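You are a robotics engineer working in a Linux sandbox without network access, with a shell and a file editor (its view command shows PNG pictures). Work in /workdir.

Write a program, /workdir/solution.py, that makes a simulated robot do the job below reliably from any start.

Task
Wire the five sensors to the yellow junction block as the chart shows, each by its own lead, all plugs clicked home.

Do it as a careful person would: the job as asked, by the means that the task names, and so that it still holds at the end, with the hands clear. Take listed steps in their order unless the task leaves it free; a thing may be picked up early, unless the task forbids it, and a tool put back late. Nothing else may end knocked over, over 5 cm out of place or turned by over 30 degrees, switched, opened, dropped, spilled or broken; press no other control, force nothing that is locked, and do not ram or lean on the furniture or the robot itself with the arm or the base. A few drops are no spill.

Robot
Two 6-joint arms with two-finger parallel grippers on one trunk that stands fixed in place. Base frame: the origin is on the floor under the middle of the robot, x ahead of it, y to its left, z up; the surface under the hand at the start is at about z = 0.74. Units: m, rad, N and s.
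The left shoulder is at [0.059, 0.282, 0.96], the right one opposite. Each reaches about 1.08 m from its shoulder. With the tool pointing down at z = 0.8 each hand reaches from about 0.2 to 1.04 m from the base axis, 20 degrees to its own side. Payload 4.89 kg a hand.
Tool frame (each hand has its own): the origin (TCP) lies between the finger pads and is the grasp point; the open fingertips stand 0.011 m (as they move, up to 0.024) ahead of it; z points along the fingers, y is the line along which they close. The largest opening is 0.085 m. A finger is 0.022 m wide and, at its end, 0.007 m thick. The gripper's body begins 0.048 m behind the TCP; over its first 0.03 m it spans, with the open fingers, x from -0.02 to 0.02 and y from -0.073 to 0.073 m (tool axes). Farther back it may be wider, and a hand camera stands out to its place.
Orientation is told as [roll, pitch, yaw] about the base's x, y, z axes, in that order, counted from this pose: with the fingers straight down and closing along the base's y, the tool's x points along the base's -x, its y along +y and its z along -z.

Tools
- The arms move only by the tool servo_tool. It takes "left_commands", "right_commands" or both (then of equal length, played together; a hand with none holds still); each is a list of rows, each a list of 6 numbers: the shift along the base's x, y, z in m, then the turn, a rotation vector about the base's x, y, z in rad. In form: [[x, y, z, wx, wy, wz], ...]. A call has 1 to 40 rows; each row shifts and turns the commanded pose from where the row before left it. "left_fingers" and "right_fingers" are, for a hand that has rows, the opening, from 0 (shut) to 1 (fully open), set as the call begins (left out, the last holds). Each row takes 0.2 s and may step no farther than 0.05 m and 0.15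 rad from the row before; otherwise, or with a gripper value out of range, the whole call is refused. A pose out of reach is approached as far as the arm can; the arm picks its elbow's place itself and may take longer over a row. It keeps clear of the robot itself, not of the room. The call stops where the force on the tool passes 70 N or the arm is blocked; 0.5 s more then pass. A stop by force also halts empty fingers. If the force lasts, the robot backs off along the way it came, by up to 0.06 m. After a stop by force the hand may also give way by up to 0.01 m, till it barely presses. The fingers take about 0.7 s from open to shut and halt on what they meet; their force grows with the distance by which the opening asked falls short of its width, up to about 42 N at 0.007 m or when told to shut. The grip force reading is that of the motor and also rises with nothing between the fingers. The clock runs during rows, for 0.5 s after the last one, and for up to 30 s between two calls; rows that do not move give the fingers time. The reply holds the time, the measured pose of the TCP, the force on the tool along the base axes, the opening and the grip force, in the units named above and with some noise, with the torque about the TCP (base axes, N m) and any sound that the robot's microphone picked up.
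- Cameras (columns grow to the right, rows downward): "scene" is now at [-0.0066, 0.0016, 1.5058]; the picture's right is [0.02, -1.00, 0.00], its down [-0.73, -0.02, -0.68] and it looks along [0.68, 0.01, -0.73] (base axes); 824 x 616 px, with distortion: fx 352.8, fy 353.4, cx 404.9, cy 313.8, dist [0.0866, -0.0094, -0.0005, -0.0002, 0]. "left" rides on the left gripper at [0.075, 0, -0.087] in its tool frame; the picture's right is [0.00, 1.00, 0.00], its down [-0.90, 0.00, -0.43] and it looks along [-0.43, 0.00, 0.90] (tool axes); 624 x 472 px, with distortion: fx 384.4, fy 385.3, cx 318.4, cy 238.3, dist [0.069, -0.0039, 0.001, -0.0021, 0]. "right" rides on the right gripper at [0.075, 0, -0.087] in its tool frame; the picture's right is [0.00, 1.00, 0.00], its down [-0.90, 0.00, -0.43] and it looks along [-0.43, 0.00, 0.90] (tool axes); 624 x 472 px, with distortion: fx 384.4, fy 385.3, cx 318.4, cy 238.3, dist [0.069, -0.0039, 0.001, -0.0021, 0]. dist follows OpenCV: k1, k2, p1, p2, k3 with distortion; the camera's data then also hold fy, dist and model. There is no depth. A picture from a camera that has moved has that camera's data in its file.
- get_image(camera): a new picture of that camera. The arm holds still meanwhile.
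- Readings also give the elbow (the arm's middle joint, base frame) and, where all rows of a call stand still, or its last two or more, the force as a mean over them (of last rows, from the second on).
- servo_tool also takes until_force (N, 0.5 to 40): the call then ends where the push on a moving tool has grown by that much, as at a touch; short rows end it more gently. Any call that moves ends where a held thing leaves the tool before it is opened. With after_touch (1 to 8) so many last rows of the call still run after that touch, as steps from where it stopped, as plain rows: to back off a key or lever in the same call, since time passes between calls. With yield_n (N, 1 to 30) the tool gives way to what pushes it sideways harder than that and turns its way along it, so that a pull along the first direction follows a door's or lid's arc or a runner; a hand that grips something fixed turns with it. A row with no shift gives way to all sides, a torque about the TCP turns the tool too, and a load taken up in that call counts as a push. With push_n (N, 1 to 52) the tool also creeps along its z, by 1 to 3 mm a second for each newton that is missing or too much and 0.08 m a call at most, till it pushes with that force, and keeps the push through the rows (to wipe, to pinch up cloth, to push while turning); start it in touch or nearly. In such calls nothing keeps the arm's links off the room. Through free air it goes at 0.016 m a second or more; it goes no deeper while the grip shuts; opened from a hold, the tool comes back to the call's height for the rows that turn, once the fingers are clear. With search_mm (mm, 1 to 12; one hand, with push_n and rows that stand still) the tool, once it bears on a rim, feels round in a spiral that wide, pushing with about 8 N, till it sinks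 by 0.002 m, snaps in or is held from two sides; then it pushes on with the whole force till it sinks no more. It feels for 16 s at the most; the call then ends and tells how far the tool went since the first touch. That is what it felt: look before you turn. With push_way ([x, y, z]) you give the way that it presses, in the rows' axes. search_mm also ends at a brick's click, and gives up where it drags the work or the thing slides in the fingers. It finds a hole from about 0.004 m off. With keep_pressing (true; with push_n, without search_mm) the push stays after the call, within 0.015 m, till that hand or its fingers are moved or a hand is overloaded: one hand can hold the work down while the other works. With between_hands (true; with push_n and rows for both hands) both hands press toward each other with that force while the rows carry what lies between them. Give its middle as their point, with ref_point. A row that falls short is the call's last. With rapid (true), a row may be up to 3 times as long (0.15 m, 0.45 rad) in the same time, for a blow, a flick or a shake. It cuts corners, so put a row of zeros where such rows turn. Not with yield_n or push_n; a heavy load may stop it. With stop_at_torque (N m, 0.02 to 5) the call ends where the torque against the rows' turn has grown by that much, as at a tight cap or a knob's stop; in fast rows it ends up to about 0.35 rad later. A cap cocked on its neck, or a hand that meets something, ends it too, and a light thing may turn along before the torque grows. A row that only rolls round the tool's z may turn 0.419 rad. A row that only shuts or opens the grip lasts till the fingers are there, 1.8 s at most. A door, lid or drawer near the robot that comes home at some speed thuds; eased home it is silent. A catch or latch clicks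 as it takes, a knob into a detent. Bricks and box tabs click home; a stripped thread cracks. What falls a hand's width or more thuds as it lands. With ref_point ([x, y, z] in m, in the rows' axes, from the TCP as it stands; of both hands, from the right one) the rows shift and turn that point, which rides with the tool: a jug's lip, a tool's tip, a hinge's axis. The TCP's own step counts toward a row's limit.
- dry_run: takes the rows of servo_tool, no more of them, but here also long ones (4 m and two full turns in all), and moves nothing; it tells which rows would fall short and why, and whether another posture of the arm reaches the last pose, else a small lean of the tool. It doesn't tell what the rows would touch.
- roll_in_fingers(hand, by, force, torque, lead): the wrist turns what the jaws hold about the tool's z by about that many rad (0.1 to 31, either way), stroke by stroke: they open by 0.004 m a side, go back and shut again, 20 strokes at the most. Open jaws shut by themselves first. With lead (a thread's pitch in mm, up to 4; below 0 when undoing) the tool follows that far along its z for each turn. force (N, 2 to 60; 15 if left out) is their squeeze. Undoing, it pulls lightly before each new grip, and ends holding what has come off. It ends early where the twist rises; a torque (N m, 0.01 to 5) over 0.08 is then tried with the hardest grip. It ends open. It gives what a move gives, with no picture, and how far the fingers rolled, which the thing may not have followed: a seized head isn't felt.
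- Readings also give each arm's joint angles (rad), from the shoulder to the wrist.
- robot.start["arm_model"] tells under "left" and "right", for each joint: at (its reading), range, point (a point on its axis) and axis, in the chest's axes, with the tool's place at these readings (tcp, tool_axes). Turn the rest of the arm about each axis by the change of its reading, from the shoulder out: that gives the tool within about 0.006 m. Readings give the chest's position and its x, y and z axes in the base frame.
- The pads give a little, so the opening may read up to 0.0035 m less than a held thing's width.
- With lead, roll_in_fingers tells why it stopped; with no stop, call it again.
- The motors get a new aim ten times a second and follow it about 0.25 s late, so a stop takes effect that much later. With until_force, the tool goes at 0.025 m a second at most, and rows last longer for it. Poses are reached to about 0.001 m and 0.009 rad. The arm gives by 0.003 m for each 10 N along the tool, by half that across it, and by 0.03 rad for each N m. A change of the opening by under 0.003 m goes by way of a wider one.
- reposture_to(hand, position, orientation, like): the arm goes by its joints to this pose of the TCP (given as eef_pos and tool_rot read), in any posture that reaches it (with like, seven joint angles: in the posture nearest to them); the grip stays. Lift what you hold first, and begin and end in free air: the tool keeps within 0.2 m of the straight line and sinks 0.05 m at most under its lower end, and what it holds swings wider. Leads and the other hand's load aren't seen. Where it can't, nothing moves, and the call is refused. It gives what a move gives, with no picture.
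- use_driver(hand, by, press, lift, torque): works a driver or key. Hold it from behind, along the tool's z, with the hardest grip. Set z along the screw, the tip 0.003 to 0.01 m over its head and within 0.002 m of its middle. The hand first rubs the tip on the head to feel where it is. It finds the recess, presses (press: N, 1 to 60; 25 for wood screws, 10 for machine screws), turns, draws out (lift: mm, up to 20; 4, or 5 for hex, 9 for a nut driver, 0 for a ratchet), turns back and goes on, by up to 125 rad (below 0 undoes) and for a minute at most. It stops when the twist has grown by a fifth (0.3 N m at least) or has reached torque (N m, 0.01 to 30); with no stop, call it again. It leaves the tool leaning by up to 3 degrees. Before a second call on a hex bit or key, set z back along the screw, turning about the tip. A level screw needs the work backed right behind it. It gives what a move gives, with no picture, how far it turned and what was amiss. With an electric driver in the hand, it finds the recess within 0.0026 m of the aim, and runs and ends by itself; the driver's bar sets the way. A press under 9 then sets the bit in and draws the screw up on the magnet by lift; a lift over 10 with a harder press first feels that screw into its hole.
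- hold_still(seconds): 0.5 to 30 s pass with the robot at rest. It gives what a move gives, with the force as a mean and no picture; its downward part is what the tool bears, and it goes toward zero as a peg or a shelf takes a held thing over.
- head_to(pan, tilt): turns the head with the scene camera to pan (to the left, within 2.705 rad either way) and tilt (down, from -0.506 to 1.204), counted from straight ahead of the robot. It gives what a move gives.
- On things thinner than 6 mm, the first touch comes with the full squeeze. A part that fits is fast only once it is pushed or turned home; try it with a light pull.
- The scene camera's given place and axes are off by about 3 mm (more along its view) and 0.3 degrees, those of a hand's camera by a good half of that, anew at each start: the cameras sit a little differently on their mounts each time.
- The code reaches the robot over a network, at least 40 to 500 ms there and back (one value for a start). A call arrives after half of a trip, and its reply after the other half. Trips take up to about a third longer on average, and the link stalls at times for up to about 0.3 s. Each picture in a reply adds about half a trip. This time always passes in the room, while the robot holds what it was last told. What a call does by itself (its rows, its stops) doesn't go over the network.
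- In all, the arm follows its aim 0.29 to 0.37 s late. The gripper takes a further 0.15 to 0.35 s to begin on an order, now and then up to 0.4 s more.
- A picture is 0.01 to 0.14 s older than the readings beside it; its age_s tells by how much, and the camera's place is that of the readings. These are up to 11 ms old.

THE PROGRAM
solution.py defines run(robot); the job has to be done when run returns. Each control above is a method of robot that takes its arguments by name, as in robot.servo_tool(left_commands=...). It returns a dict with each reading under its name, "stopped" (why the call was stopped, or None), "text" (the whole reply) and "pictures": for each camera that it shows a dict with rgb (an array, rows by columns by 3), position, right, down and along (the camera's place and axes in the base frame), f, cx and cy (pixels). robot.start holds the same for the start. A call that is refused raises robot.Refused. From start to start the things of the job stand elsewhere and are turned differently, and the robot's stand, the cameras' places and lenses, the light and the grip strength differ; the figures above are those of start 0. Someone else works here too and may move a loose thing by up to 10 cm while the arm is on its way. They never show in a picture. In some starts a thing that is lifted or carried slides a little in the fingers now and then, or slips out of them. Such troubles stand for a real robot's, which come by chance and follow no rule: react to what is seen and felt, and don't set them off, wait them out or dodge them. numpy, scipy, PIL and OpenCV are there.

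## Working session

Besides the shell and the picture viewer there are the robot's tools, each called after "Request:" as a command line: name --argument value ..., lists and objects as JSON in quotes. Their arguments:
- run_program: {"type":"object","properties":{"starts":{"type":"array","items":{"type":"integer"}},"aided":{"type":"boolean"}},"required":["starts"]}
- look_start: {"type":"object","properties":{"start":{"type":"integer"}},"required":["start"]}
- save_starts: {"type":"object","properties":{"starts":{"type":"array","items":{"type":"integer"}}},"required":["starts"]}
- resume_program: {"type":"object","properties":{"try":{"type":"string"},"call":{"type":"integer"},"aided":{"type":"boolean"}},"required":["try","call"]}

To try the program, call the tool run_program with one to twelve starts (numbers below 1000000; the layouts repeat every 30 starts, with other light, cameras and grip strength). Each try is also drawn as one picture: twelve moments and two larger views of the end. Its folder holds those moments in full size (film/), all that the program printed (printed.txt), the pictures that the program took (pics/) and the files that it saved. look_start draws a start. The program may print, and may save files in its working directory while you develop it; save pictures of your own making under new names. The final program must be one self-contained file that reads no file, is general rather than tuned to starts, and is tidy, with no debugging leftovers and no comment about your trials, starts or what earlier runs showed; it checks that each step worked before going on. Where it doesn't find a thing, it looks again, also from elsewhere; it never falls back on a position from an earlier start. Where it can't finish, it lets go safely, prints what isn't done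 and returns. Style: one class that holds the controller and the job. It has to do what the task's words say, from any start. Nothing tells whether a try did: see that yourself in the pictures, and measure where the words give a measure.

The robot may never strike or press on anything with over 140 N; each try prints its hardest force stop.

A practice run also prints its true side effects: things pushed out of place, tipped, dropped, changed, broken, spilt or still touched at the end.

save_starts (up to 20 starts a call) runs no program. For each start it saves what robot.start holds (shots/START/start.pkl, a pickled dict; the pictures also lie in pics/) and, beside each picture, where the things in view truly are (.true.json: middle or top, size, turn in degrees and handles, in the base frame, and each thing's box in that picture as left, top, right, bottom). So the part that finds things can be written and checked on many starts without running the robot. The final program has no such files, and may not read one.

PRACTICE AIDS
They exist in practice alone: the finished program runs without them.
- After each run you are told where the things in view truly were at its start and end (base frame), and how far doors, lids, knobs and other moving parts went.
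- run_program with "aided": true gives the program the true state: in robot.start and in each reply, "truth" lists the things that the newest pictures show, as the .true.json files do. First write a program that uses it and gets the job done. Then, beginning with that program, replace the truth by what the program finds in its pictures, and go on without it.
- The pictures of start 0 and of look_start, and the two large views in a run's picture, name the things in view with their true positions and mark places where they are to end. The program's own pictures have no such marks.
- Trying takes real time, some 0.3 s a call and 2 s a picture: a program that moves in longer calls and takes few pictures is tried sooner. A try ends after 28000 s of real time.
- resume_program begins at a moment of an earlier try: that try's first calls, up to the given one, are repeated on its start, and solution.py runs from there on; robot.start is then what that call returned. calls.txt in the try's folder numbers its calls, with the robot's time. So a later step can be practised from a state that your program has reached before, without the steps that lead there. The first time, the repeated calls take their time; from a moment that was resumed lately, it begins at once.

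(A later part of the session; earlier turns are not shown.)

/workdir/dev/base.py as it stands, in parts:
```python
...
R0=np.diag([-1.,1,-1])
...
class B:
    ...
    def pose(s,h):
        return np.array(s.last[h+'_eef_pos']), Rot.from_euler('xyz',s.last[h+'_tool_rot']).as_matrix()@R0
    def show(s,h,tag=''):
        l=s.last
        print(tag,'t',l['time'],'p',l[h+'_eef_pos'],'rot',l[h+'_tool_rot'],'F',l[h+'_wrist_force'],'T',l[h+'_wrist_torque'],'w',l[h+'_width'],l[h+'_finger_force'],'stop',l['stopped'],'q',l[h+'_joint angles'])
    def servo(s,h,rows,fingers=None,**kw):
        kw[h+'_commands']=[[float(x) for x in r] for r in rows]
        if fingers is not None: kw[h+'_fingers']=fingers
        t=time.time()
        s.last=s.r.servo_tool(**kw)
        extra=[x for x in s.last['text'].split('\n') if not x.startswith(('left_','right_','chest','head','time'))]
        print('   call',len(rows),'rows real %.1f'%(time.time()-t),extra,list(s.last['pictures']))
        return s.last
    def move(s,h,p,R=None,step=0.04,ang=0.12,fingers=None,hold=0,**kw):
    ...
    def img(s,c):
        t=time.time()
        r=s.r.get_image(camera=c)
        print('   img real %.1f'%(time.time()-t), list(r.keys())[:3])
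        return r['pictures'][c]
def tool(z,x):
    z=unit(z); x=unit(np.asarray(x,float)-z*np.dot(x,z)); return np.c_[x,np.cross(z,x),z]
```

View /workdir/runs/003_start0/film.png

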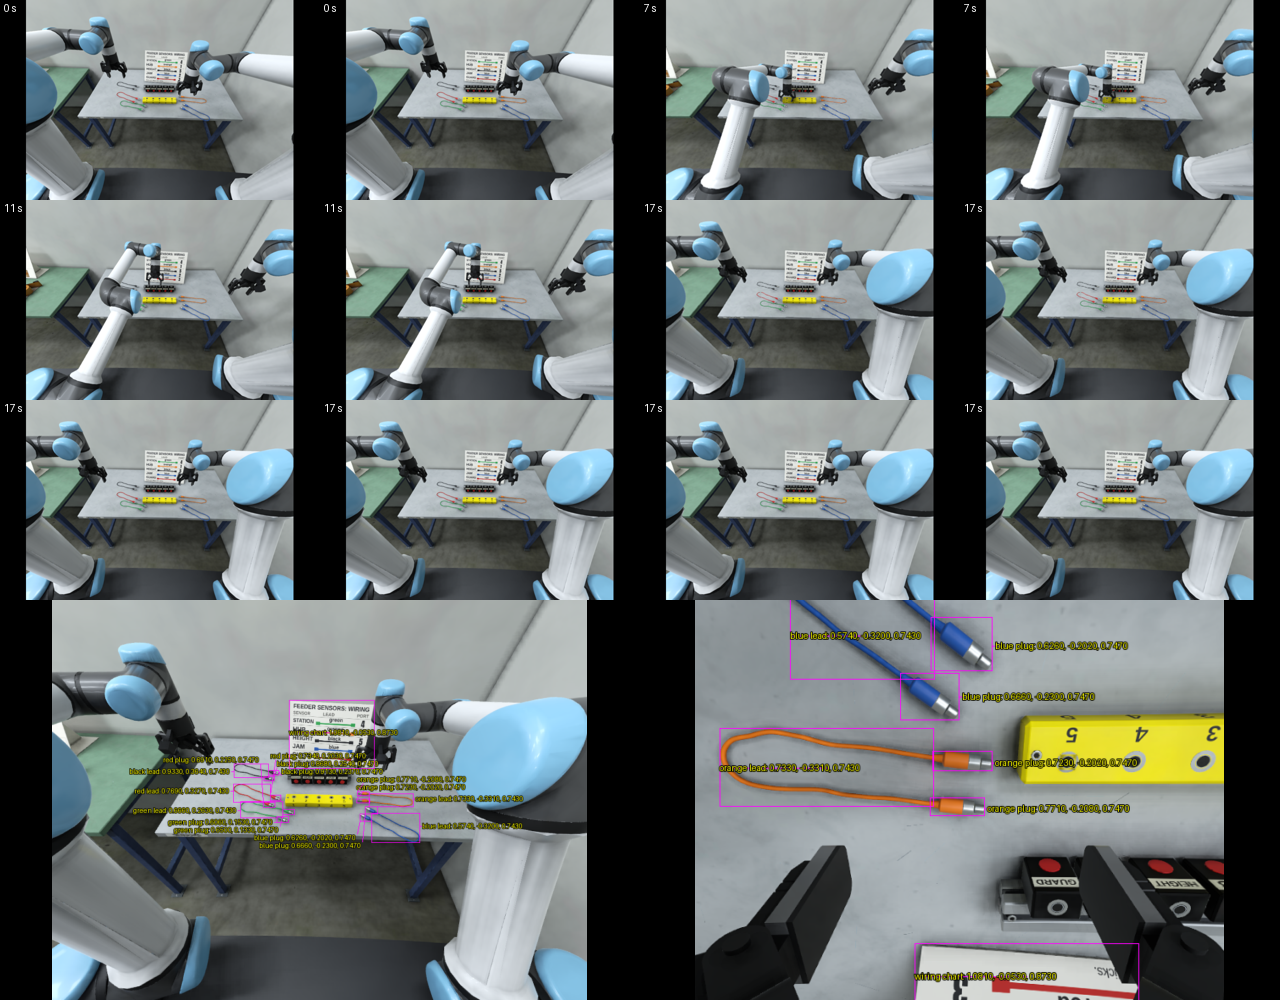

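```bash
cd /workdir/runs/003_start0/pics; python3 -c "
import cv2,numpy as np
a=[cv2.imread(f'{n}_left.png') for n in ('003','006','010','012')]
cv2.imwrite('/workdir/v/a.png',np.vstack([np.hstack(a[:2]),np.hstack(a[2:])]))
"; cat 003_left.json 012_left.json
```

```text
{"position": [0.6195, 0.152, 0.8851], "right": [0.0009, 1.0, -0.0022], "down": [1.0, -0.0009, -0.002], "along": [-0.002, -0.0022, -1.0], "f": 384.4, "cx": 318.4, "cy": 238.3, "fy": 385.3, "dist": [0.069, -0.0039, 0.001, -0.0021, 0], "model": "radial", "age_s": 0.038}{"position": [0.7277, 0.0387, 1.0142], "right": [0.0242, 0.9995, 0.0173], "down": [0.9995, -0.0238, -0.0191], "along": [-0.0187, 0.0177, -0.9997], "f": 384.4, "cx": 318.4, "cy": 238.3, "fy": 385.3, "dist": [0.069, -0.0039, 0.001, -0.0021, 0], "model": "radial", "age_s": 0.034}
```

View /workdir/v/a.png

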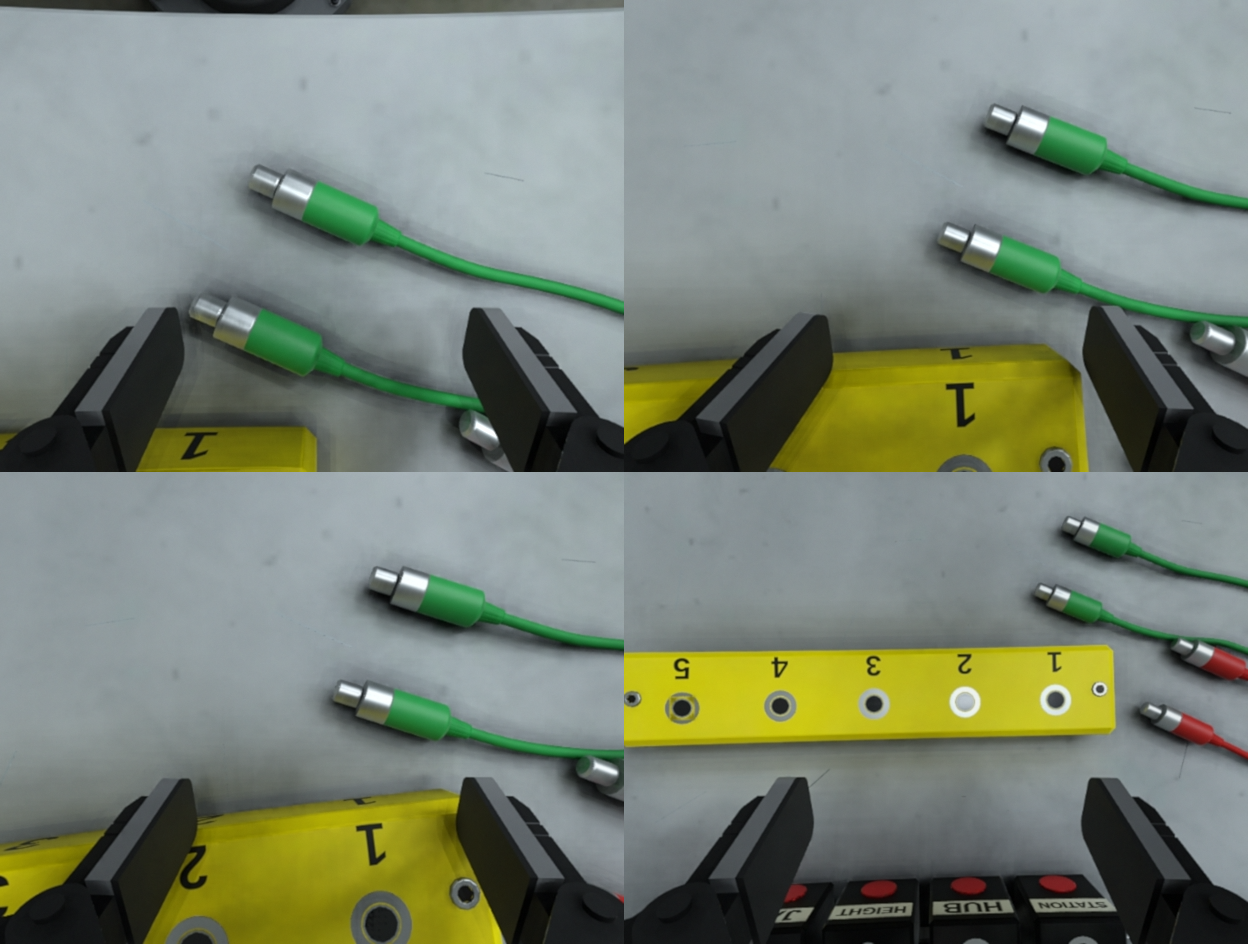

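```bash
cd /workdir; cat dev/base.py > solution.py; cat >> solution.py <<'EOF'
def run(robot):
    b=B(robot)
    def cam_at(h,c,R):
        b.move(h,np.array(c)-R@np.array([0.075,0,-0.087]),R)
        b.img(h)
    P=lambda a:Rot.from_euler('y',a).as_matrix()@R0
    b.move('left',[0.5,0.45,1.05])
    cam_at('right',[0.62,-0.02,1.02],R0)
    cam_at('right',[0.66,-0.02,0.95],R0)
    cam_at('right',[0.78,-0.02,0.98],R0)
    cam_at('right',[0.80,-0.08,0.95],R0)
    cam_at('right',[0.72,-0.02,0.92],P(-0.5))
    cam_at('right',[0.60,-0.02,0.86],P(-0.8))
    cam_at('right',[0.70,-0.02,1.00],P(-0.9))
    R=tool([0,1,-0.6],[0,0,1])
    b.move('right',[0.7,-0.2,0.95],R0)
    b.move('right',[0.8,-0.2,0.9],tool([0,1,-1],[0,0,1]))
    b.img('right')
    b.img('scene')
EOF
```

```text
(no output)
```

Request:
run_program --starts '[0]'

```text
start 0: the program ran to its end; ended at 19 s after 19 calls; force stops 0; side effects: none; picture: runs/004_start0/film.png
truly, at the start (base frame, m): green lead middle [0.666, 0.263, 0.743]; green plug middle [0.606, 0.153, 0.747], turned 155.0 degrees; green plug middle [0.65, 0.133, 0.747], turned -24.0 degrees; orange lead middle [0.733, -0.331, 0.743]; orange plug middle [0.723, -0.202, 0.747], turned -6.0 degrees; orange plug middle [0.771, -0.208, 0.747], turned -6.0 degrees; black lead middle [0.933, 0.364, 0.743]; black plug middle [0.868, 0.254, 0.747], turned 160.0 degrees; black plug middle [0.913, 0.237, 0.747], turned -20.0 degrees; blue lead middle [0.574, -0.32, 0.743]; blue plug middle [0.626, -0.202, 0.747], turned -35.0 degrees; blue plug middle [0.666, -0.23, 0.747], turned -34.0 degrees; red lead middle [0.769, 0.327, 0.743]; red plug middle [0.691, 0.225, 0.747], turned 153.0 degrees; red plug middle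 [0.734, 0.203, 0.747], turned -27.0 degrees
truly, at the end (base frame, m): green lead middle [0.666, 0.263, 0.743]; green plug middle [0.606, 0.153, 0.747], turned 155.0 degrees; green plug middle [0.65, 0.133, 0.747], turned -24.0 degrees; orange lead middle [0.733, -0.331, 0.743]; orange plug middle [0.723, -0.202, 0.747], turned -6.0 degrees; orange plug middle [0.771, -0.208, 0.747], turned -6.0 degrees; black lead middle [0.933, 0.364, 0.743]; black plug middle [0.868, 0.254, 0.747], turned 160.0 degrees; black plug middle [0.913, 0.237, 0.747], turned -20.0 degrees; blue lead middle [0.574, -0.32, 0.743]; blue plug middle [0.626, -0.202, 0.747], turned -35.0 degrees; blue plug middle [0.666, -0.23, 0.747], turned -34.0 degrees; red lead middle [0.769, 0.327, 0.743]; red plug middle [0.691, 0.225, 0.747], turned 153.0 degrees; red plug middle [0.734, 0.203, 0.747], turned -27.0 degrees; wiring chart middle [1.081, -0.053, 0.873], turned -95.0 degrees
eal 0.6 ["right joints allow a turn about the tool's z of: [2.618, -3.316]"] []
 t 5.3 p [0.7367, -0.0209, 0.8634] rot [0.0, 0.002, 0.0] F [0.5, 0.6, 0.3] T [-0.01, -0.04, -0.02] w 0.0852 0.1 stop None q [0.361, 0.819, 0.0, 1.131, 1.948, 1.571, 0.361]
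   img real 1.3 ['stopped', 'text', 'taken']
   call 4 rows real 0.6 ["right joints allow a turn about the tool's z of: [2.618, -3.316]"] []
 t 6.9 p [0.8534, -0.0211, 0.8927] rot [0.0, 0.002, 0.0] F [-1.2, 0.2, -0.8] T [0.0, 0.05, 0.02] w 0.0852 0.1 stop None q [0.314, 1.14, 0.0, 0.438, 1.576, 1.571, 0.314]
   img real 0.8 ['stopped', 'text', 'taken']
   call 2 rows real 0.5 ["right joints allow a turn about the tool's z of: [2.793, -3.316]"] []
 t 8.2 p [0.8742, -0.0806, 0.8621] rot [0.0, -0.005, 0.0] F [0.7, 0.0, -0.1] T [-0.01, 0.0, 0.01] w 0.0852 0.2 stop None q [0.243, 1.112, 0.0, 0.572, 1.689, 1.573, 0.243]
   img real 0.9 ['stopped', 'text', 'taken']
   call 5 rows real 0.7 ["right joints allow a turn about the tool's z of: [2.618, -3.316]"] []
 t 10.0 p [0.829, -0.02, 0.8794] rot [0.003, -0.498, -0.002] F [0.1, 1.2, -0.7] T [0.03, -0.02, 0.0] w 0.0852 0.0 stop None q [0.372, 0.86, 0.0, 1.218, 2.548, 1.744, 0.332]
   img real 1.0 ['stopped', 'text', 'taken']
   call 3 rows real 0.6 ["right joints allow a turn about the tool's z of: [2.618, -3.316]"] []
 t 11.3 p [0.7123, -0.0204, 0.8542] rot [0.0, -0.805, 0.002] F [-0.2, 0.0, -1.0] T [-0.03, 0.02, 0.0] w 0.0852 0.1 stop None q [0.48, 0.77, 0.0, 1.716, 3.232, 1.909, 0.344]
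   img real 1.2 ['stopped', 'text', 'taken']
   call 5 rows real 0.7 ["right joints allow a turn about the tool's z of: [2.793, -3.316]"] []
 t 13.1 p [0.8172, -0.0171, 1.0063] rot [-0.009, -0.89, 0.003] F [-0.6, 0.5, 0.4] T [0.0, -0.04, -0.01] w 0.0852 0.1 stop None q [0.424, 0.717, 0.0, 1.379, 2.939, 1.902, 0.276]
   img real 0.9 ['stopped', 'text', 'taken']
   call 8 rows real 0.9 ["right joints allow a turn about the tool's z of: [2.793, -3.142]"] []
 t 15.4 p [0.6997, -0.2026, 0.9496] rot [0.007, -0.012, -0.004] F [0.4, 0.2, 0.2] T [0.01, -0.03, 0.03] w 0.0852 0.0 stop None q [0.126, 0.478, 0.0, 1.477, 1.967, 1.566, 0.129]
   call 15 rows real 1.3 ["right joints allow a turn about the tool's z of: [1.571, -4.363]"] []
 t 19.1 p [0.8, -0.1982, 0.9002] rot [0.001, 0.789, -1.567] F [0.6, 0.3, 0.5] T [0.04, -0.03, -0.01] w 0.0852 0.0 stop None q [-0.113, 0.744, 0.0, 1.335, 1.963, 0.789, 1.407]
   img real 1.3 ['stopped', 'text', 'taken']
   img real 1.4 ['stopped', 'text', 'taken']
```

```bash
cd /workdir; cat > dev/mont.py <<'EOF'
import sys,cv2,numpy as np,glob,os
def mont(files,cols=2,scale=1.0,out='/workdir/v/a.png',crop=None):
    ims=[]
    for f in files:
        im=cv2.imread(f) if isinstance(f,str) else f
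        if crop: im=im[crop[1]:crop[3],crop[0]:crop[2]]
        im=cv2.resize(im,None,fx=scale,fy=scale,interpolation=cv2.INTER_AREA if scale<1 else cv2.INTER_CUBIC)
        if isinstance(f,str): cv2.putText(im,os.path.basename(f)[:-4],(4,14),0,0.5,(0,255,255),1)
        ims.append(im)
    h=max(i.shape[0] for i in ims); w=max(i.shape[1] for i in ims)
    rows=-(-len(ims)//cols)
    M=np.zeros((h*rows,w*cols,3),np.uint8)
    for k,i in enumerate(ims): M[k//cols*h:k//cols*h+i.shape[0],k%cols*w:k%cols*w+i.shape[1]]=i
    cv2.imwrite(out,M)
if __name__=='__main__':
    mont(sys.argv[3:],int(sys.argv[1]),float(sys.argv[2]))
EOF
ls runs/004_start0/pics/*.png; python3 dev/mont.py 2 1 $(ls runs/004_start0/pics/*right.png | tail -n +3 | head -6)
```

```text
runs/004_start0/pics/000_left.png
runs/004_start0/pics/000_right.png
runs/004_start0/pics/000_scene.png
runs/004_start0/pics/003_right.png
runs/004_start0/pics/006_right.png
runs/004_start0/pics/008_right.png
runs/004_start0/pics/010_right.png
runs/004_start0/pics/012_right.png
runs/004_start0/pics/015_right.png
runs/004_start0/pics/017_right.png
runs/004_start0/pics/021_right.png
runs/004_start0/pics/022_scene.png
```

View /workdir/v/a.png

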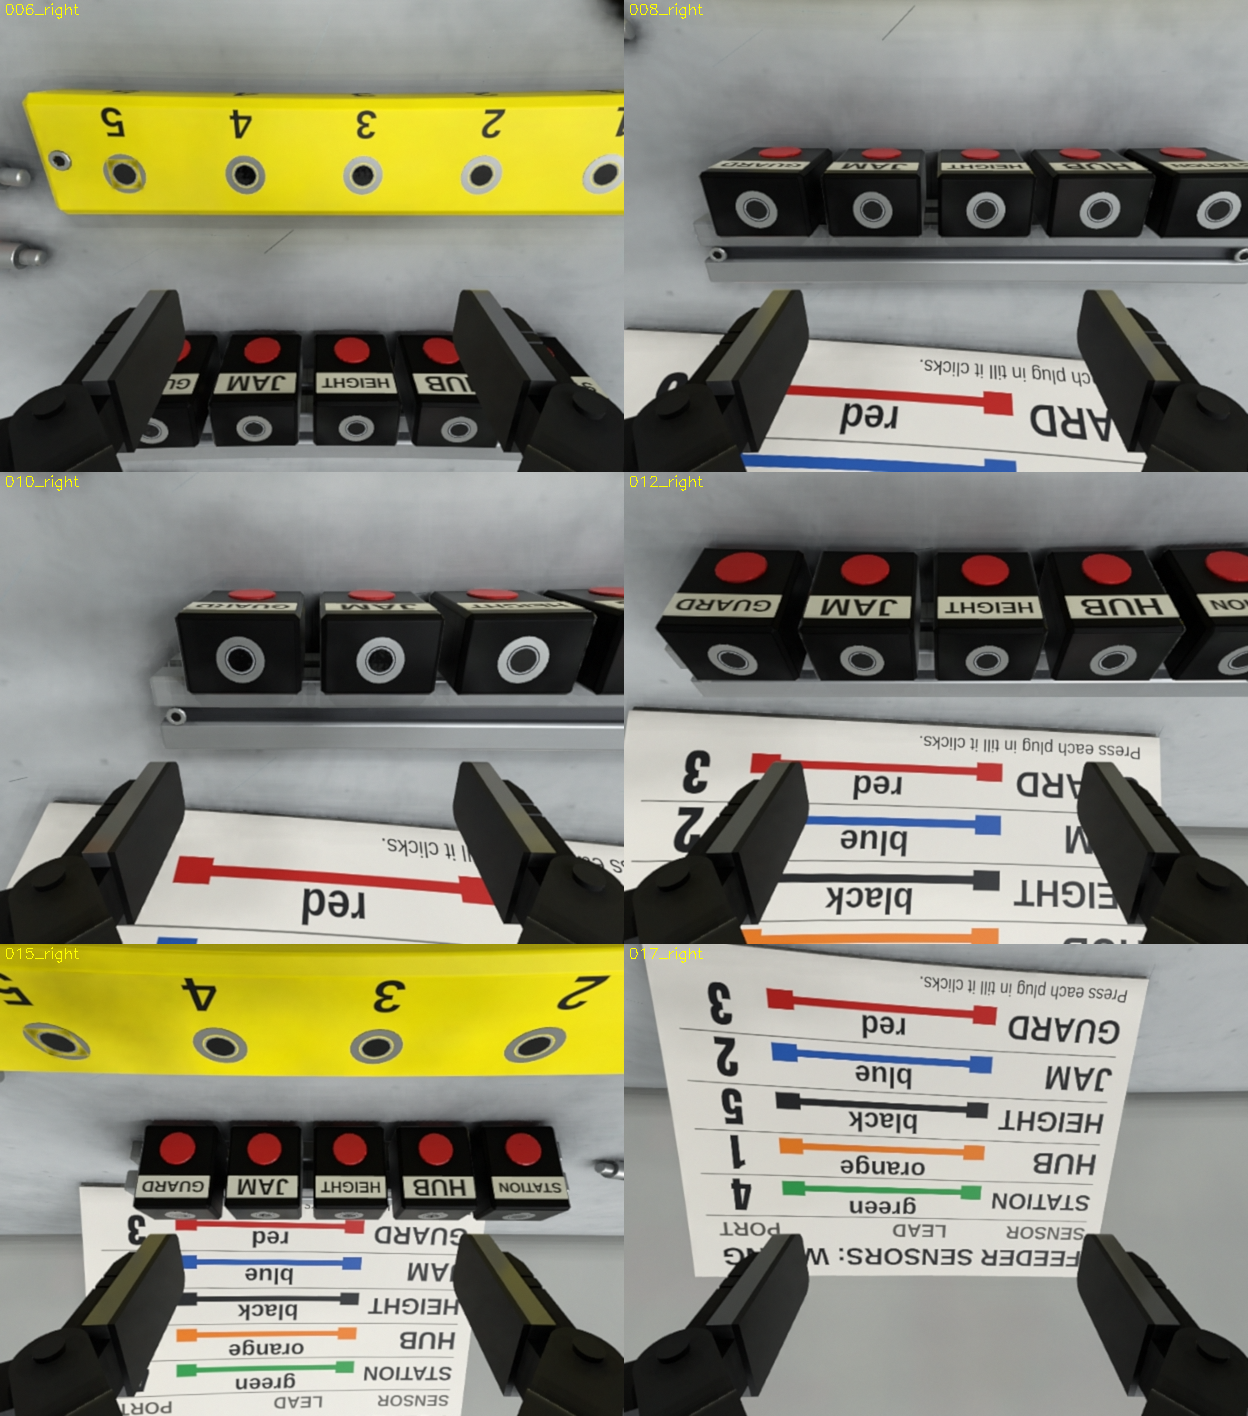

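```bash
cd /workdir; cat > dev/cam.py <<'EOF'
import json,cv2,numpy as np
def loadpic(path):
    d=json.load(open(path[:-4]+'.json')); d={k:(np.array(v) if isinstance(v,list) else v) for k,v in d.items()}
    d['rgb']=cv2.imread(path)[:,:,::-1].copy(); return d
class Cam:
    def __init__(s,d):
        if isinstance(d,str): d=loadpic(d)
        s.rgb=d['rgb']; s.p=np.array(d['position'],float); s.R=np.c_[d['right'],d['down'],d['along']]
        s.K=np.array([[d['f'],0,d['cx']],[0,d['fy'],d['cy']],[0,0,1.]]); s.D=np.array(d['dist'],float)
    def rays(s,uv):
        n=cv2.undistortPoints(np.array(uv,float).reshape(-1,1,2),s.K,s.D).reshape(-1,2)
        r=np.c_[n,np.ones(len(n))]@s.R.T; return r/np.linalg.norm(r,axis=1)[:,None]
    def at(s,uv,z):
        r=s.rays(uv); return s.p+r*((z-s.p[2])/r[:,2])[:,None]
    def proj(s,P):
        c=(np.array(P,float).reshape(-1,3)-s.p)@s.R
        return cv2.projectPoints(c,np.zeros(3),np.zeros(3),s.K,s.D)[0].reshape(-1,2)
def tri(obs):
    A=np.zeros((3,3));b=np.zeros(3)
    for c,uv in obs:
        r=c.rays(uv)[0];M=np.eye(3)-np.outer(r,r);A+=M;b+=M@c.p
    P=np.linalg.solve(A,b); return P.round(4),[ (c.proj(P)[0]-uv).round(1).tolist() for c,uv in obs]
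EOF
cd dev; python3 -c "
from cam import *
C={n:Cam(f'../runs/004_start0/pics/{n}_right.png') for n in ('006','008','010','012','015','017')}
print('HEIGHT',tri([(C['006'],(356,428)),(C['008'],(985-624,210)),(C['010'],(523,660-472)),(C['012'],(986-624,661-472))]))
print('JAM',tri([(C['006'],(254,429)),(C['008'],(872-624,210)),(C['010'],(380,660-472)),(C['012'],(861-624,661-472))]))
print('GUARD',tri([(C['008'],(756-624,209)),(C['010'],(240,659-472)),(C['012'],(732-624,660-472))]))
print('3',tri([(C['006'],(363,175)),(C['015'],(376,1046-944))]))
print('4',tri([(C['006'],(245,175)),(C['015'],(220,1045-944))]))
print('5',tri([(C['006'],(124,174)),(C['015'],(56,1041-944))]))
print('red HEIGHT',tri([(C['006'],(351,350)),(C['012'],(985-624,570-472)),(C['015'],(350,1148-944))]))
print('chart red L',tri([(C['008'],(998-624,403)),(C['012'],(989-624,772-472)),(C['017'],(985-624,1015-944))]))
print('chart green L',tri([(C['015'],(343,1367-944)),(C['017'],(970-624,1192-944))]))
print(C['010'].at([(178,614-472),(302,614-472),(302,693-472),(186,693-472),(216,659-472),(265,659-472),(228,659-472),(252,659-472)],0.80).round(4))
print(C['006'].at([(23,105),(62,213),(60,160),(344,175),(382,175),(363,100),(363,214)],0.776).round(4))
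c=Cam('../runs/003_start0/pics/003_left.png')
def ortho(c,x0,y0,w,h,z,res):
    X,Y=np.meshgrid(np.arange(w),np.arange(h))
    P=np.c_[x0+Y.ravel()*res,y0+X.ravel()*res,np.full(X.size,z)]
    uv=c.proj(P).astype(np.float32).reshape(h,w,2)
    return cv2.remap(c.rgb,uv[...,0],uv[...,1],cv2.INTER_CUBIC)
o=ortho(c,0.585,0.115,800,450,0.7475,0.0001)
M=cv2.getRotationMatrix2D((400,225),24.7,1); o=cv2.warpAffine(o,M,(800,450))
for x in range(0,800,50): cv2.line(o,(x,0),(x,20),(255,0,0)); cv2.line(o,(0,x),(20,x),(255,0,0))
cv2.imwrite('../v/a.png',o[:,:,::-1])
"
```

```text
HEIGHT (array([8.471e-01, 6.000e-04, 8.015e-01]), [[0.0, 0.0], [-0.2, 0.0], [-0.2, -0.2], [0.3, 0.2]])
JAM (array([ 0.847 , -0.0553,  0.8017]), [[-0.1, -0.5], [-0.1, -0.1], [0.5, 0.3], [-0.2, 0.3]])
GUARD (array([ 0.847 , -0.1114,  0.8011]), [[0.3, -0.0], [0.6, 0.5], [-1.0, -0.2]])
3 (array([0.7134, 0.0009, 0.7704]), [[-0.4, 0.0], [0.5, -0.0]])
4 (array([ 0.7136, -0.0553,  0.7702]), [[0.6, 0.1], [-0.9, -0.0]])
5 (array([ 0.7138, -0.1118,  0.7699]), [[1.2, 0.4], [-1.8, -0.1]])
red HEIGHT (array([0.8304, 0.001 , 0.759 ]), [[0.7, -0.4], [-0.6, 0.4], [-0.3, 0.1]])
chart red L (array([1.0078, 0.0201, 0.7746]), [[-0.3, -0.1], [0.5, -0.1], [-0.2, 0.1]])
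chart green L (array([1.0912, 0.0102, 0.9196]), [[0.6, 0.0], [-0.6, -0.0]])
[[ 0.8295 -0.1335  0.8   ]
 [ 0.8291 -0.0865  0.8   ]
 [ 0.862  -0.0871  0.8   ]
 [ 0.8621 -0.1355  0.8   ]
 [ 0.8472 -0.1214  0.8   ]
 [ 0.8471 -0.1018  0.8   ]
 [ 0.8472 -0.1166  0.8   ]
 [ 0.8471 -0.107   0.8   ]]
[[ 0.6831 -0.143   0.776 ]
 [ 0.7312 -0.1417  0.776 ]
 [ 0.7059 -0.1353  0.776 ]
 [ 0.7117 -0.0084  0.776 ]
 [ 0.7117  0.0093  0.776 ]
 [ 0.6791 -0.0013  0.776 ]
 [ 0.7312  0.0015  0.776 ]]
```

View /workdir/v/a.png

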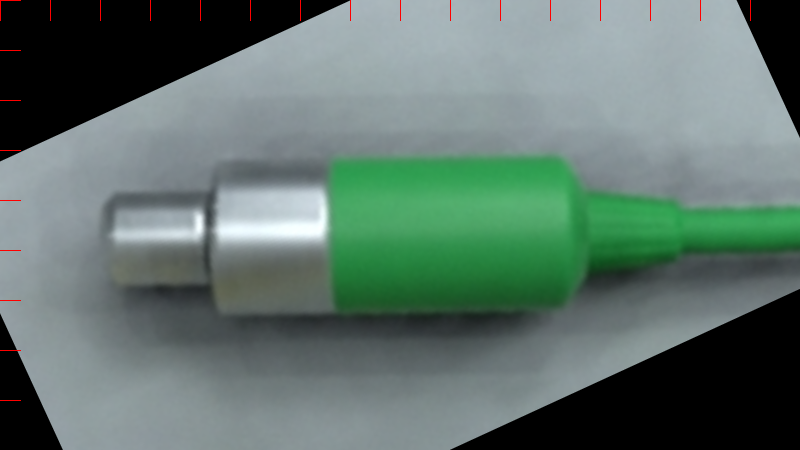

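```bash
cd /workdir/dev; cat > stats.py <<'EOF'
import json,pickle,numpy as np,cv2
from cam import *
for s in list(range(34))+[60,61]:
    st=pickle.load(open(f'../shots/{s}/start.pkl','rb'))
    T={}
    for c in ('scene','left','right'):
        for t in json.load(open(f'../shots/{s}/pics/000_{c}.true.json'))['things']:
            T[(t['name'],tuple(t['centre']))]=t
    pl=[t for t in T.values() if 'plug' in t['name']]
    z=np.median([t['centre'][2] for t in pl])
    c=Cam(st['pictures']['scene'])
    hsv=cv2.cvtColor(c.rgb,cv2.COLOR_RGB2HSV)
    m=((hsv[...,0]>22)&(hsv[...,0]<36)&(hsv[...,1]>130)&(hsv[...,2]>90)).astype(np.uint8)
    n,l,S,_=cv2.connectedComponentsWithStats(m); k=1+np.argmax(S[1:,4]); v,u=np.nonzero(l==k)
    P=c.at(np.c_[u,v],z+0.015); mu=P.mean(0); e=np.linalg.eigh(np.cov(P[:,:2].T))[1][:,1]; e*=np.sign(e[1])
    ch=[t for t in T.values() if 'chart' in t['name']]
    print(s,'z',z,'blk',mu[:2].round(3),'yaw %.0f'%np.degrees(np.arctan2(-e[0],e[1])),'f',st['pictures']['scene']['f'],st['pictures']['left']['f'],st['pictures']['right']['f'],'chest',st['chest position'],'x',min(t['centre'][0] for t in pl),max(t['centre'][0] for t in pl),'|y|',min(abs(t['centre'][1]) for t in pl),max(abs(t['centre'][1]) for t in pl),[ (t['centre'],t['yaw']) for t in ch], set(t['tilt'] for t in pl))
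EOF
python3 stats.py; python3 -c "
import pickle,numpy as np
from scipy.spatial.transform import Rotation as Rot
for s in range(8):
    st=pickle.load(open(f'../shots/{s}/start.pkl','rb'))
    for h in ('left','right'):
        R=Rot.from_euler('xyz',st[h+'_tool_rot']).as_matrix()@np.diag([-1,1,-1.]); p=st['pictures'][h]
        print(s,h,(R.T@(p['position']-st[h+'_eef_pos'])).round(4),(R.T@p['along']).round(3),p['rgb'].shape,p['f'],p['cx'],p['cy'], st['pictures']['scene']['position'],st['pictures']['scene']['rgb'].shape)
"
```

```text
0 z 0.747 blk [ 0.701 -0.001] yaw -0 f 352.8 384.4 384.4 chest [0.0001, -0.0, 0.96] x 0.606 0.913 |y| 0.133 0.254 [] {90}
1 z 0.747 blk [0.613 0.005] yaw -0 f 353.5 384.4 384.4 chest [-0.0, 0.0001, 0.9599] x 0.518 0.818 |y| 0.197 0.267 [([0.937, -0.09, 0.873], -97.0)] {90, 93}
2 z 0.747 blk [ 0.747 -0.05 ] yaw 0 f 340.9 384.4 384.4 chest [-0.0, -0.0, 0.9599] x 0.628 0.915 |y| 0.049 0.252 [] {90}
3 z 0.747 blk [0.612 0.049] yaw 1 f 300.6 384.4 384.4 chest [0.0, 0.0, 0.9599] x 0.514 0.743 |y| 0.142 0.334 [] {89, 90}
4 z 0.747 blk [0.608 0.052] yaw 0 f 349.5 384.4 384.4 chest [0.0001, 0.0, 0.9602] x 0.481 0.831 |y| 0.07 0.285 [] {90}
5 z 0.747 blk [ 0.755 -0.097] yaw -0 f 374.6 384.4 384.4 chest [0.0, 0.0, 0.9601] x 0.676 0.917 |y| 0.102 0.377 [] {90}
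6 z 0.747 blk [ 0.555 -0.104] yaw 0 f 299.9 384.4 384.4 chest [-0.0, -0.0001, 0.96] x 0.435 0.76 |y| 0.114 0.327 [([0.887, -0.228, 0.873], -95.0)] {90}
7 z 0.747 blk [ 0.609 -0.001] yaw 0 f 370.8 384.4 384.4 chest [0.0, -0.0, 0.9599] x 0.497 0.762 |y| 0.152 0.311 [] {89, 90}
8 z 0.747 blk [ 0.667 -0.099] yaw -1 f 334.2 384.4 384.4 chest [-0.0001, -0.0001, 0.9602] x 0.535 0.8 |y| 0.022 0.354 [] {90}
9 z 0.747 blk [0.712 0.054] yaw 0 f 376.6 384.4 384.4 chest [0.0, 0.0, 0.9601] x 0.604 0.862 |y| 0.172 0.339 [] {89, 90}
10 z 0.747 blk [ 0.658 -0.044] yaw 0 f 392.0 384.4 384.4 chest [0.0001, 0.0001, 0.96] x 0.541 0.791 |y| 0.137 0.256 [] {89, 90}
11 z 0.747 blk [ 0.766 -0.004] yaw 0 f 419.5 384.4 384.4 chest [0.0001, -0.0002, 0.9599] x 0.652 0.956 |y| 0.187 0.265 [] {90}
12 z 0.747 blk [0.701 0.048] yaw -0 f 324.2 384.4 384.4 chest [-0.0, -0.0001, 0.96] x 0.608 0.885 |y| 0.166 0.336 [] {90}
13 z 0.747 blk [0.764 0.062] yaw -0 f 395.8 384.4 384.4 chest [-0.0001, 0.0, 0.9599] x 0.654 0.891 |y| 0.128 0.324 [] {90}
14 z 0.747 blk [0.555 0.006] yaw 0 f 399.4 384.4 384.4 chest [0.0001, -0.0001, 0.96] x 0.433 0.716 |y| 0.148 0.289 [([0.905, 0.044, 0.873], -82.0)] {90}
15 z 0.747 blk [ 0.706 -0.046] yaw 0 f 332.8 384.4 384.4 chest [0.0, 0.0001, 0.96] x 0.579 0.932 |y| 0.13 0.263 [] {90}
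16 z 0.747 blk [0.608 0.048] yaw 0 f 364.6 384.4 384.4 chest [0.0001, -0.0001, 0.96] x 0.485 0.806 |y| 0.149 0.279 [] {90}
17 z 0.747 blk [0.651 0.055] yaw -0 f 315.2 384.4 384.4 chest [-0.0, -0.0002, 0.9599] x 0.54 0.76 |y| 0.139 0.33 [] {90}
18 z 0.747 blk [ 0.562 -0.051] yaw 0 f 396.3 384.4 384.4 chest [-0.0001, -0.0, 0.96] x 0.426 0.729 |y| 0.16 0.277 [([0.886, 0.052, 0.873], -89.0)] {90}
19 z 0.747 blk [0.558 0.005] yaw -0 f 331.9 384.4 384.4 chest [0.0001, 0.0, 0.96] x 0.435 0.731 |y| 0.104 0.286 [] {90}
20 z 0.747 blk [0.708 0.002] yaw -1 f 316.6 384.4 384.4 chest [0.0001, 0.0, 0.96] x 0.579 0.914 |y| 0.177 0.276 [] {90}
21 z 0.747 blk [0.661 0.053] yaw 0 f 348.4 384.4 384.4 chest [-0.0001, 0.0001, 0.9599] x 0.572 0.836 |y| 0.174 0.318 [] {90}
22 z 0.747 blk [0.762 0.048] yaw 0 f 340.1 384.4 384.4 chest [0.0, 0.0, 0.9601] x 0.617 0.922 |y| 0.07 0.294 [] {90}
23 z 0.747 blk [ 0.563 -0.04 ] yaw -0 f 305.0 384.4 384.4 chest [0.0, 0.0, 0.9599] x 0.429 0.717 |y| 0.052 0.316 [([0.911, -0.065, 0.873], -81.0)] {90}
24 z 0.747 blk [0.618 0.102] yaw 1 f 379.7 384.4 384.4 chest [0.0001, -0.0, 0.96] x 0.47 0.762 |y| 0.12 0.331 [] {90}
25 z 0.747 blk [0.756 0.053] yaw 0 f 365.2 384.4 384.4 chest [-0.0, 0.0001, 0.96] x 0.616 0.975 |y| 0.165 0.268 [] {89, 90}
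26 z 0.747 blk [ 0.761 -0.053] yaw -1 f 383.0 384.4 384.4 chest [0.0, -0.0, 0.9601] x 0.663 0.933 |y| 0.186 0.32 [] {90}
27 z 0.747 blk [ 0.661 -0.103] yaw -0 f 353.7 384.4 384.4 chest [-0.0003, -0.0002, 0.9599] x 0.538 0.778 |y| 0.037 0.326 [] {90}
28 z 0.747 blk [0.753 0.045] yaw 0 f 400.3 384.4 384.4 chest [-0.0002, 0.0001, 0.9599] x 0.658 0.933 |y| 0.129 0.314 [] {90, 94}
29 z 0.747 blk [0.662 0.01 ] yaw -0 f 378.7 384.4 384.4 chest [0.0001, -0.0001, 0.9601] x 0.529 0.826 |y| 0.109 0.266 [] {90}
30 z 0.747 blk [ 0.705 -0.001] yaw -0 f 305.0 384.4 384.4 chest [0.0, -0.0001, 0.96] x 0.606 0.913 |y| 0.133 0.254 [] {90}
31 z 0.747 blk [0.609 0.   ] yaw -0 f 392.0 384.4 384.4 chest [0.0001, 0.0002, 0.9598] x 0.518 0.818 |y| 0.197 0.267 [([0.937, -0.09, 0.873], -97.0)] {90, 93}
32 z 0.747 blk [ 0.758 -0.05 ] yaw 0 f 328.6 384.4 384.4 chest [0.0001, 0.0001, 0.96] x 0.628 0.915 |y| 0.049 0.252 [] {90}
33 z 0.747 blk [0.61  0.056] yaw 0 f 327.0 384.4 384.4 chest [-0.0001, 0.0002, 0.9601] x 0.514 0.743 |y| 0.142 0.334 [] {89, 90}
60 z 0.747 blk [0.705 0.002] yaw 0 f 380.9 384.4 384.4 chest [0.0, 0.0, 0.9599] x 0.606 0.913 |y| 0.133 0.254 [] {90}
61 z 0.747 blk [0.605 0.001] yaw -0 f 371.9 384.4 384.4 chest [-0.0001, -0.0001, 0.9602] x 0.518 0.818 |y| 0.197 0.267 [([0.937, -0.09, 0.873], -97.0)] {90, 93}
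0 left [ 0.075  -0.0003 -0.0878] [-0.43   0.     0.903] (472, 624, 3) 384.4 318.4 238.3 [-0.0066  0.0016  1.5058] (616, 824, 3)
0 right [ 0.0755  0.0004 -0.0873] [-0.43   0.     0.903] (472, 624, 3) 384.4 318.4 238.3 [-0.0066  0.0016  1.5058] (616, 824, 3)
1 left [ 0.0751  0.0003 -0.0878] [-0.43  -0.003  0.903] (472, 624, 3) 384.4 318.4 238.3 [-0.008  -0.0017  1.5036] (616, 824, 3)
1 right [ 0.0747 -0.0004 -0.0874] [-0.43  -0.002  0.903] (472, 624, 3) 384.4 318.4 238.3 [-0.008  -0.0017  1.5036] (616, 824, 3)
2 left [ 0.0752 -0.0005 -0.0878] [-0.43  -0.     0.903] (472, 624, 3) 384.4 318.4 238.3 [-5.0000e-03 -2.0000e-04  1.5085e+00] (616, 824, 3)
2 right [ 0.0749  0.0004 -0.0877] [-0.43  -0.     0.903] (472, 624, 3) 384.4 318.4 238.3 [-5.0000e-03 -2.0000e-04  1.5085e+00] (616, 824, 3)
3 left [ 0.0747 -0.0004 -0.0876] [-0.431  0.     0.902] (472, 624, 3) 384.4 318.4 238.3 [-0.0115  0.0124  1.5   ] (616, 824, 3)
3 right [ 0.0755  0.     -0.0874] [-0.431 -0.     0.902] (472, 624, 3) 384.4 318.4 238.3 [-0.0115  0.0124  1.5   ] (616, 824, 3)
4 left [ 0.0753  0.0006 -0.0876] [-0.43  -0.001  0.903] (472, 624, 3) 384.4 318.4 238.3 [-0.0089  0.0097  1.5032] (616, 824, 3)
4 right [ 0.0745 -0.0005 -0.0877] [-0.43  -0.     0.903] (472, 624, 3) 384.4 318.4 238.3 [-0.0089  0.0097  1.5032] (616, 824, 3)
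5 left [ 0.0748 -0.0001 -0.0878] [-0.431 -0.001  0.903] (472, 624, 3) 384.4 318.4 238.3 [-0.0057 -0.0092  1.5082] (616, 824, 3)
5 right [ 0.0758  0.     -0.0874] [-0.43   0.     0.903] (472, 624, 3) 384.4 318.4 238.3 [-0.0057 -0.0092  1.5082] (616, 824, 3)
6 left [ 0.0753  0.0001 -0.0876] [-0.431  0.     0.902] (472, 624, 3) 384.4 318.4 238.3 [-1.2100e-02 -7.0000e-04  1.4979e+00] (616, 824, 3)
6 right [ 0.0746 -0.0001 -0.0877] [-0.431  0.001  0.902] (472, 624, 3) 384.4 318.4 238.3 [-1.2100e-02 -7.0000e-04  1.4979e+00] (616, 824, 3)
7 left [ 0.0751  0.0001 -0.0874] [-0.43  -0.001  0.903] (472, 624, 3) 384.4 318.4 238.3 [-1.05e-02  8.00e-04  1.50e+00] (616, 824, 3)
7 right [ 0.0756 -0.0001 -0.0876] [-0.43  -0.001  0.903] (472, 624, 3) 384.4 318.4 238.3 [-1.05e-02  8.00e-04  1.50e+00] (616, 824, 3)
```

```bash
cd /workdir; cat dev/base.py > solution.py; cat >> solution.py <<'EOF'
def run(robot):
    b=B(robot)
    h='left'
    b.move('right',[0.55,-0.35,1.0])
    a=np.radians(45)
    d=np.array([np.cos(np.radians(245.5)),np.sin(np.radians(245.5)),0])
    c=np.array([0.606,0.153,0.7475])
    Z=np.array([0,0,1.])
    R=tool(d*np.cos(a)-Z*np.sin(a),d*np.sin(a)+Z*np.cos(a))
    # lowest pad corner in tool frame
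    corner=np.array([-0.011,0,0.024])
    g=c-d*0.005; g[2]=0.742
    p=g-R@corner
    b.move(h,p+Z*0.06,R,fingers=0.4,hold=3); b.img(h)
    b.move(h,p,R,until_force=5); b.img(h)
    b.move(h,p,R,fingers=0.0,hold=5); b.img(h)
    b.move(h,p+Z*0.08,R); b.img(h); b.img('scene')
    dt=R.T@d
    tip=R.T@(c+d*0.0275-p)
    print('tip',tip,dt)
    R2=tool([1,0,-1],[-1,0,-1])
    s=np.array([0.847,0.1125,0.801])
    b.move(h,[0.72,0.15,0.89],R2); b.img(h); b.img('scene')
    b.move(h,s+Z*0.02-R2@tip,R2); b.img(h)
    Rr=tool([0,1,-0.2],[0,0,1])
    b.move('right',[0.8,-0.2,0.93],tool([0,1,-0.6],[0,0,1])); b.img('right')
    b.move(h,s+Z*0.004-R2@tip,R2); b.img(h)
    for k in range(4):
        b.servo(h,[[0,0,-0.001,0,0,0]]*5,until_force=20); b.show(h); print('tip',b.pose(h)[0]+b.pose(h)[1]@tip)
        if b.last['stopped']: break
    b.img(h); b.img('right')
EOF
```

```text
(no output)
```

Request:
run_program --starts '[0]'

```text
start 0: the program ran to its end; ended at 29 s after 25 calls; force stops 0; side effects: green lead a is still touched; picture: runs/005_start0/film.png
truly, at the start (base frame, m): green lead middle [0.666, 0.263, 0.743]; green plug middle [0.606, 0.153, 0.747], turned 155.0 degrees; green plug middle [0.65, 0.133, 0.747], turned -24.0 degrees; orange lead middle [0.733, -0.331, 0.743]; orange plug middle [0.723, -0.202, 0.747], turned -6.0 degrees; orange plug middle [0.771, -0.208, 0.747], turned -6.0 degrees; black lead middle [0.933, 0.364, 0.743]; black plug middle [0.868, 0.254, 0.747], turned 160.0 degrees; black plug middle [0.913, 0.237, 0.747], turned -20.0 degrees; blue lead middle [0.574, -0.32, 0.743]; blue plug middle [0.626, -0.202, 0.747], turned -35.0 degrees; blue plug middle [0.666, -0.23, 0.747], turned -34.0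 degrees; red lead middle [0.769, 0.327, 0.743]; red plug middle [0.691, 0.225, 0.747], turned 153.0 degrees; red plug middle [0.734, 0.203, 0.747], turned -27.0 degrees
truly, at the end (base frame, m): green lead middle [0.826, 0.159, 0.786]; green plug middle [0.849, 0.112, 0.819], turned 178.0 degrees; green plug middle [0.655, 0.153, 0.747], turned -91.0 degrees; orange lead middle [0.733, -0.331, 0.743]; orange plug middle [0.723, -0.202, 0.747], turned -6.0 degrees; orange plug middle [0.771, -0.208, 0.747], turned -6.0 degrees; black lead middle [0.933, 0.364, 0.743]; black plug middle [0.868, 0.254, 0.747], turned 160.0 degrees; black plug middle [0.913, 0.237, 0.747], turned -20.0 degrees; blue lead middle [0.574, -0.32, 0.743]; blue plug middle [0.626, -0.202, 0.747], turned -35.0 degrees; blue plug middle [0.666, -0.23, 0.747], turned -34.0 degrees; red lead middle [0.77, 0.326, 0.743]; red plug middle [0.702, 0.22, 0.748], turned 161.0 degrees; red plug middle [0.734, 0.203, 0.747], turned -27.0 degrees; wiring chart middle [1.081, -0.053, 0.873], turned -95.0 degrees
 [0.01, 0.04, -0.02] w 0.0147 41.4 stop None q [0.262, 0.6, 0.0, 1.915, 3.285, 1.754, 0.188]
   img real 1.1 ['stopped', 'text', 'taken']
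   img real 1.4 ['stopped', 'text', 'taken']
   call 3 rows real 1.4 ["left joints allow a turn about the tool's z of: [3.142, -2.793]"] []
 t 17.3 p [0.8271, 0.1122, 0.8625] rot [-0.004, -0.783, -0.004] F [0.2, -0.4, -1.2] T [-0.01, -0.01, 0.0] w 0.0147 41.8 stop None q [0.274, 0.829, 0.0, 1.548, 3.143, 1.758, 0.194]
   img real 1.2 ['stopped', 'text', 'taken']
   call 16 rows real 2.7 ["right joints allow a turn about the tool's z of: [1.745, -4.189]"] []
 t 21.3 p [0.7998, -0.1975, 0.9303] rot [-0.011, 1.03, -1.578] F [-0.7, -0.6, 0.9] T [0.01, 0.03, -0.01] w 0.0852 0.1 stop None q [-0.161, 0.75, 0.0, 1.325, 1.803, 0.564, 1.258]
   img real 1.4 ['stopped', 'text', 'taken']
   call 1 rows real 1.3 ["left joints allow a turn about the tool's z of: [3.142, -2.793]"] []
 t 22.2 p [0.8283, 0.1121, 0.8474] rot [-0.003, -0.784, 0.006] F [-0.4, 0.3, 0.2] T [-0.06, 0.03, -0.03] w 0.0147 42.1 stop None q [0.276, 0.857, 0.0, 1.541, 3.164, 1.765, 0.201]
   img real 1.2 ['stopped', 'text', 'taken']
   call 5 rows real 1.7 ["left joints allow a turn about the tool's z of: [3.142, -2.793]"] []
 t 24.0 p [0.8292, 0.1131, 0.8435] rot [-0.003, -0.786, 0.005] F [0.6, 0.8, 2.7] T [-0.01, -0.02, -0.01] w 0.0147 42.1 stop None q [0.274, 0.866, 0.0, 1.539, 3.173, 1.763, 0.199]
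tip [0.84847409 0.11306709 0.80181934]
   call 5 rows real 1.4 ["left joints allow a turn about the tool's z of: [3.142, -2.793]"] []
 t 25.7 p [0.8299, 0.1129, 0.8392] rot [-0.007, -0.789, 0.005] F [1.8, -2.1, 4.6] T [-0.09, -0.11, -0.02] w 0.0151 41.5 stop None q [0.272, 0.874, 0.0, 1.539, 3.183, 1.759, 0.199]
tip [0.8492993  0.11269535 0.79757796]
   call 5 rows real 1.4 ["left joints allow a turn about the tool's z of: [3.142, -2.793]"] []
 t 27.3 p [0.8295, 0.1129, 0.8371] rot [-0.007, -0.796, 0.007] F [-0.4, -1.5, 10.6] T [-0.06, -0.2, -0.03] w 0.0151 42.1 stop None q [0.274, 0.88, 0.0, 1.541, 3.199, 1.761, 0.199]
tip [0.84919054 0.11273619 0.79561476]
   call 5 rows real 1.8 ["left joints allow a turn about the tool's z of: [3.142, -2.793]", 'heard: snap'] []
 t 29.0 p [0.8298, 0.1124, 0.8325] rot [-0.005, -0.796, 0.007] F [0.8, 0.5, 10.0] T [0.0, -0.21, -0.03] w 0.0149 41.9 stop None q [0.274, 0.888, 0.0, 1.539, 3.204, 1.766, 0.199]
tip [0.8494903  0.11232237 0.7910144 ]
   img real 1.1 ['stopped', 'text', 'taken']
   img real 0.9 ['stopped', 'text', 'taken']
```

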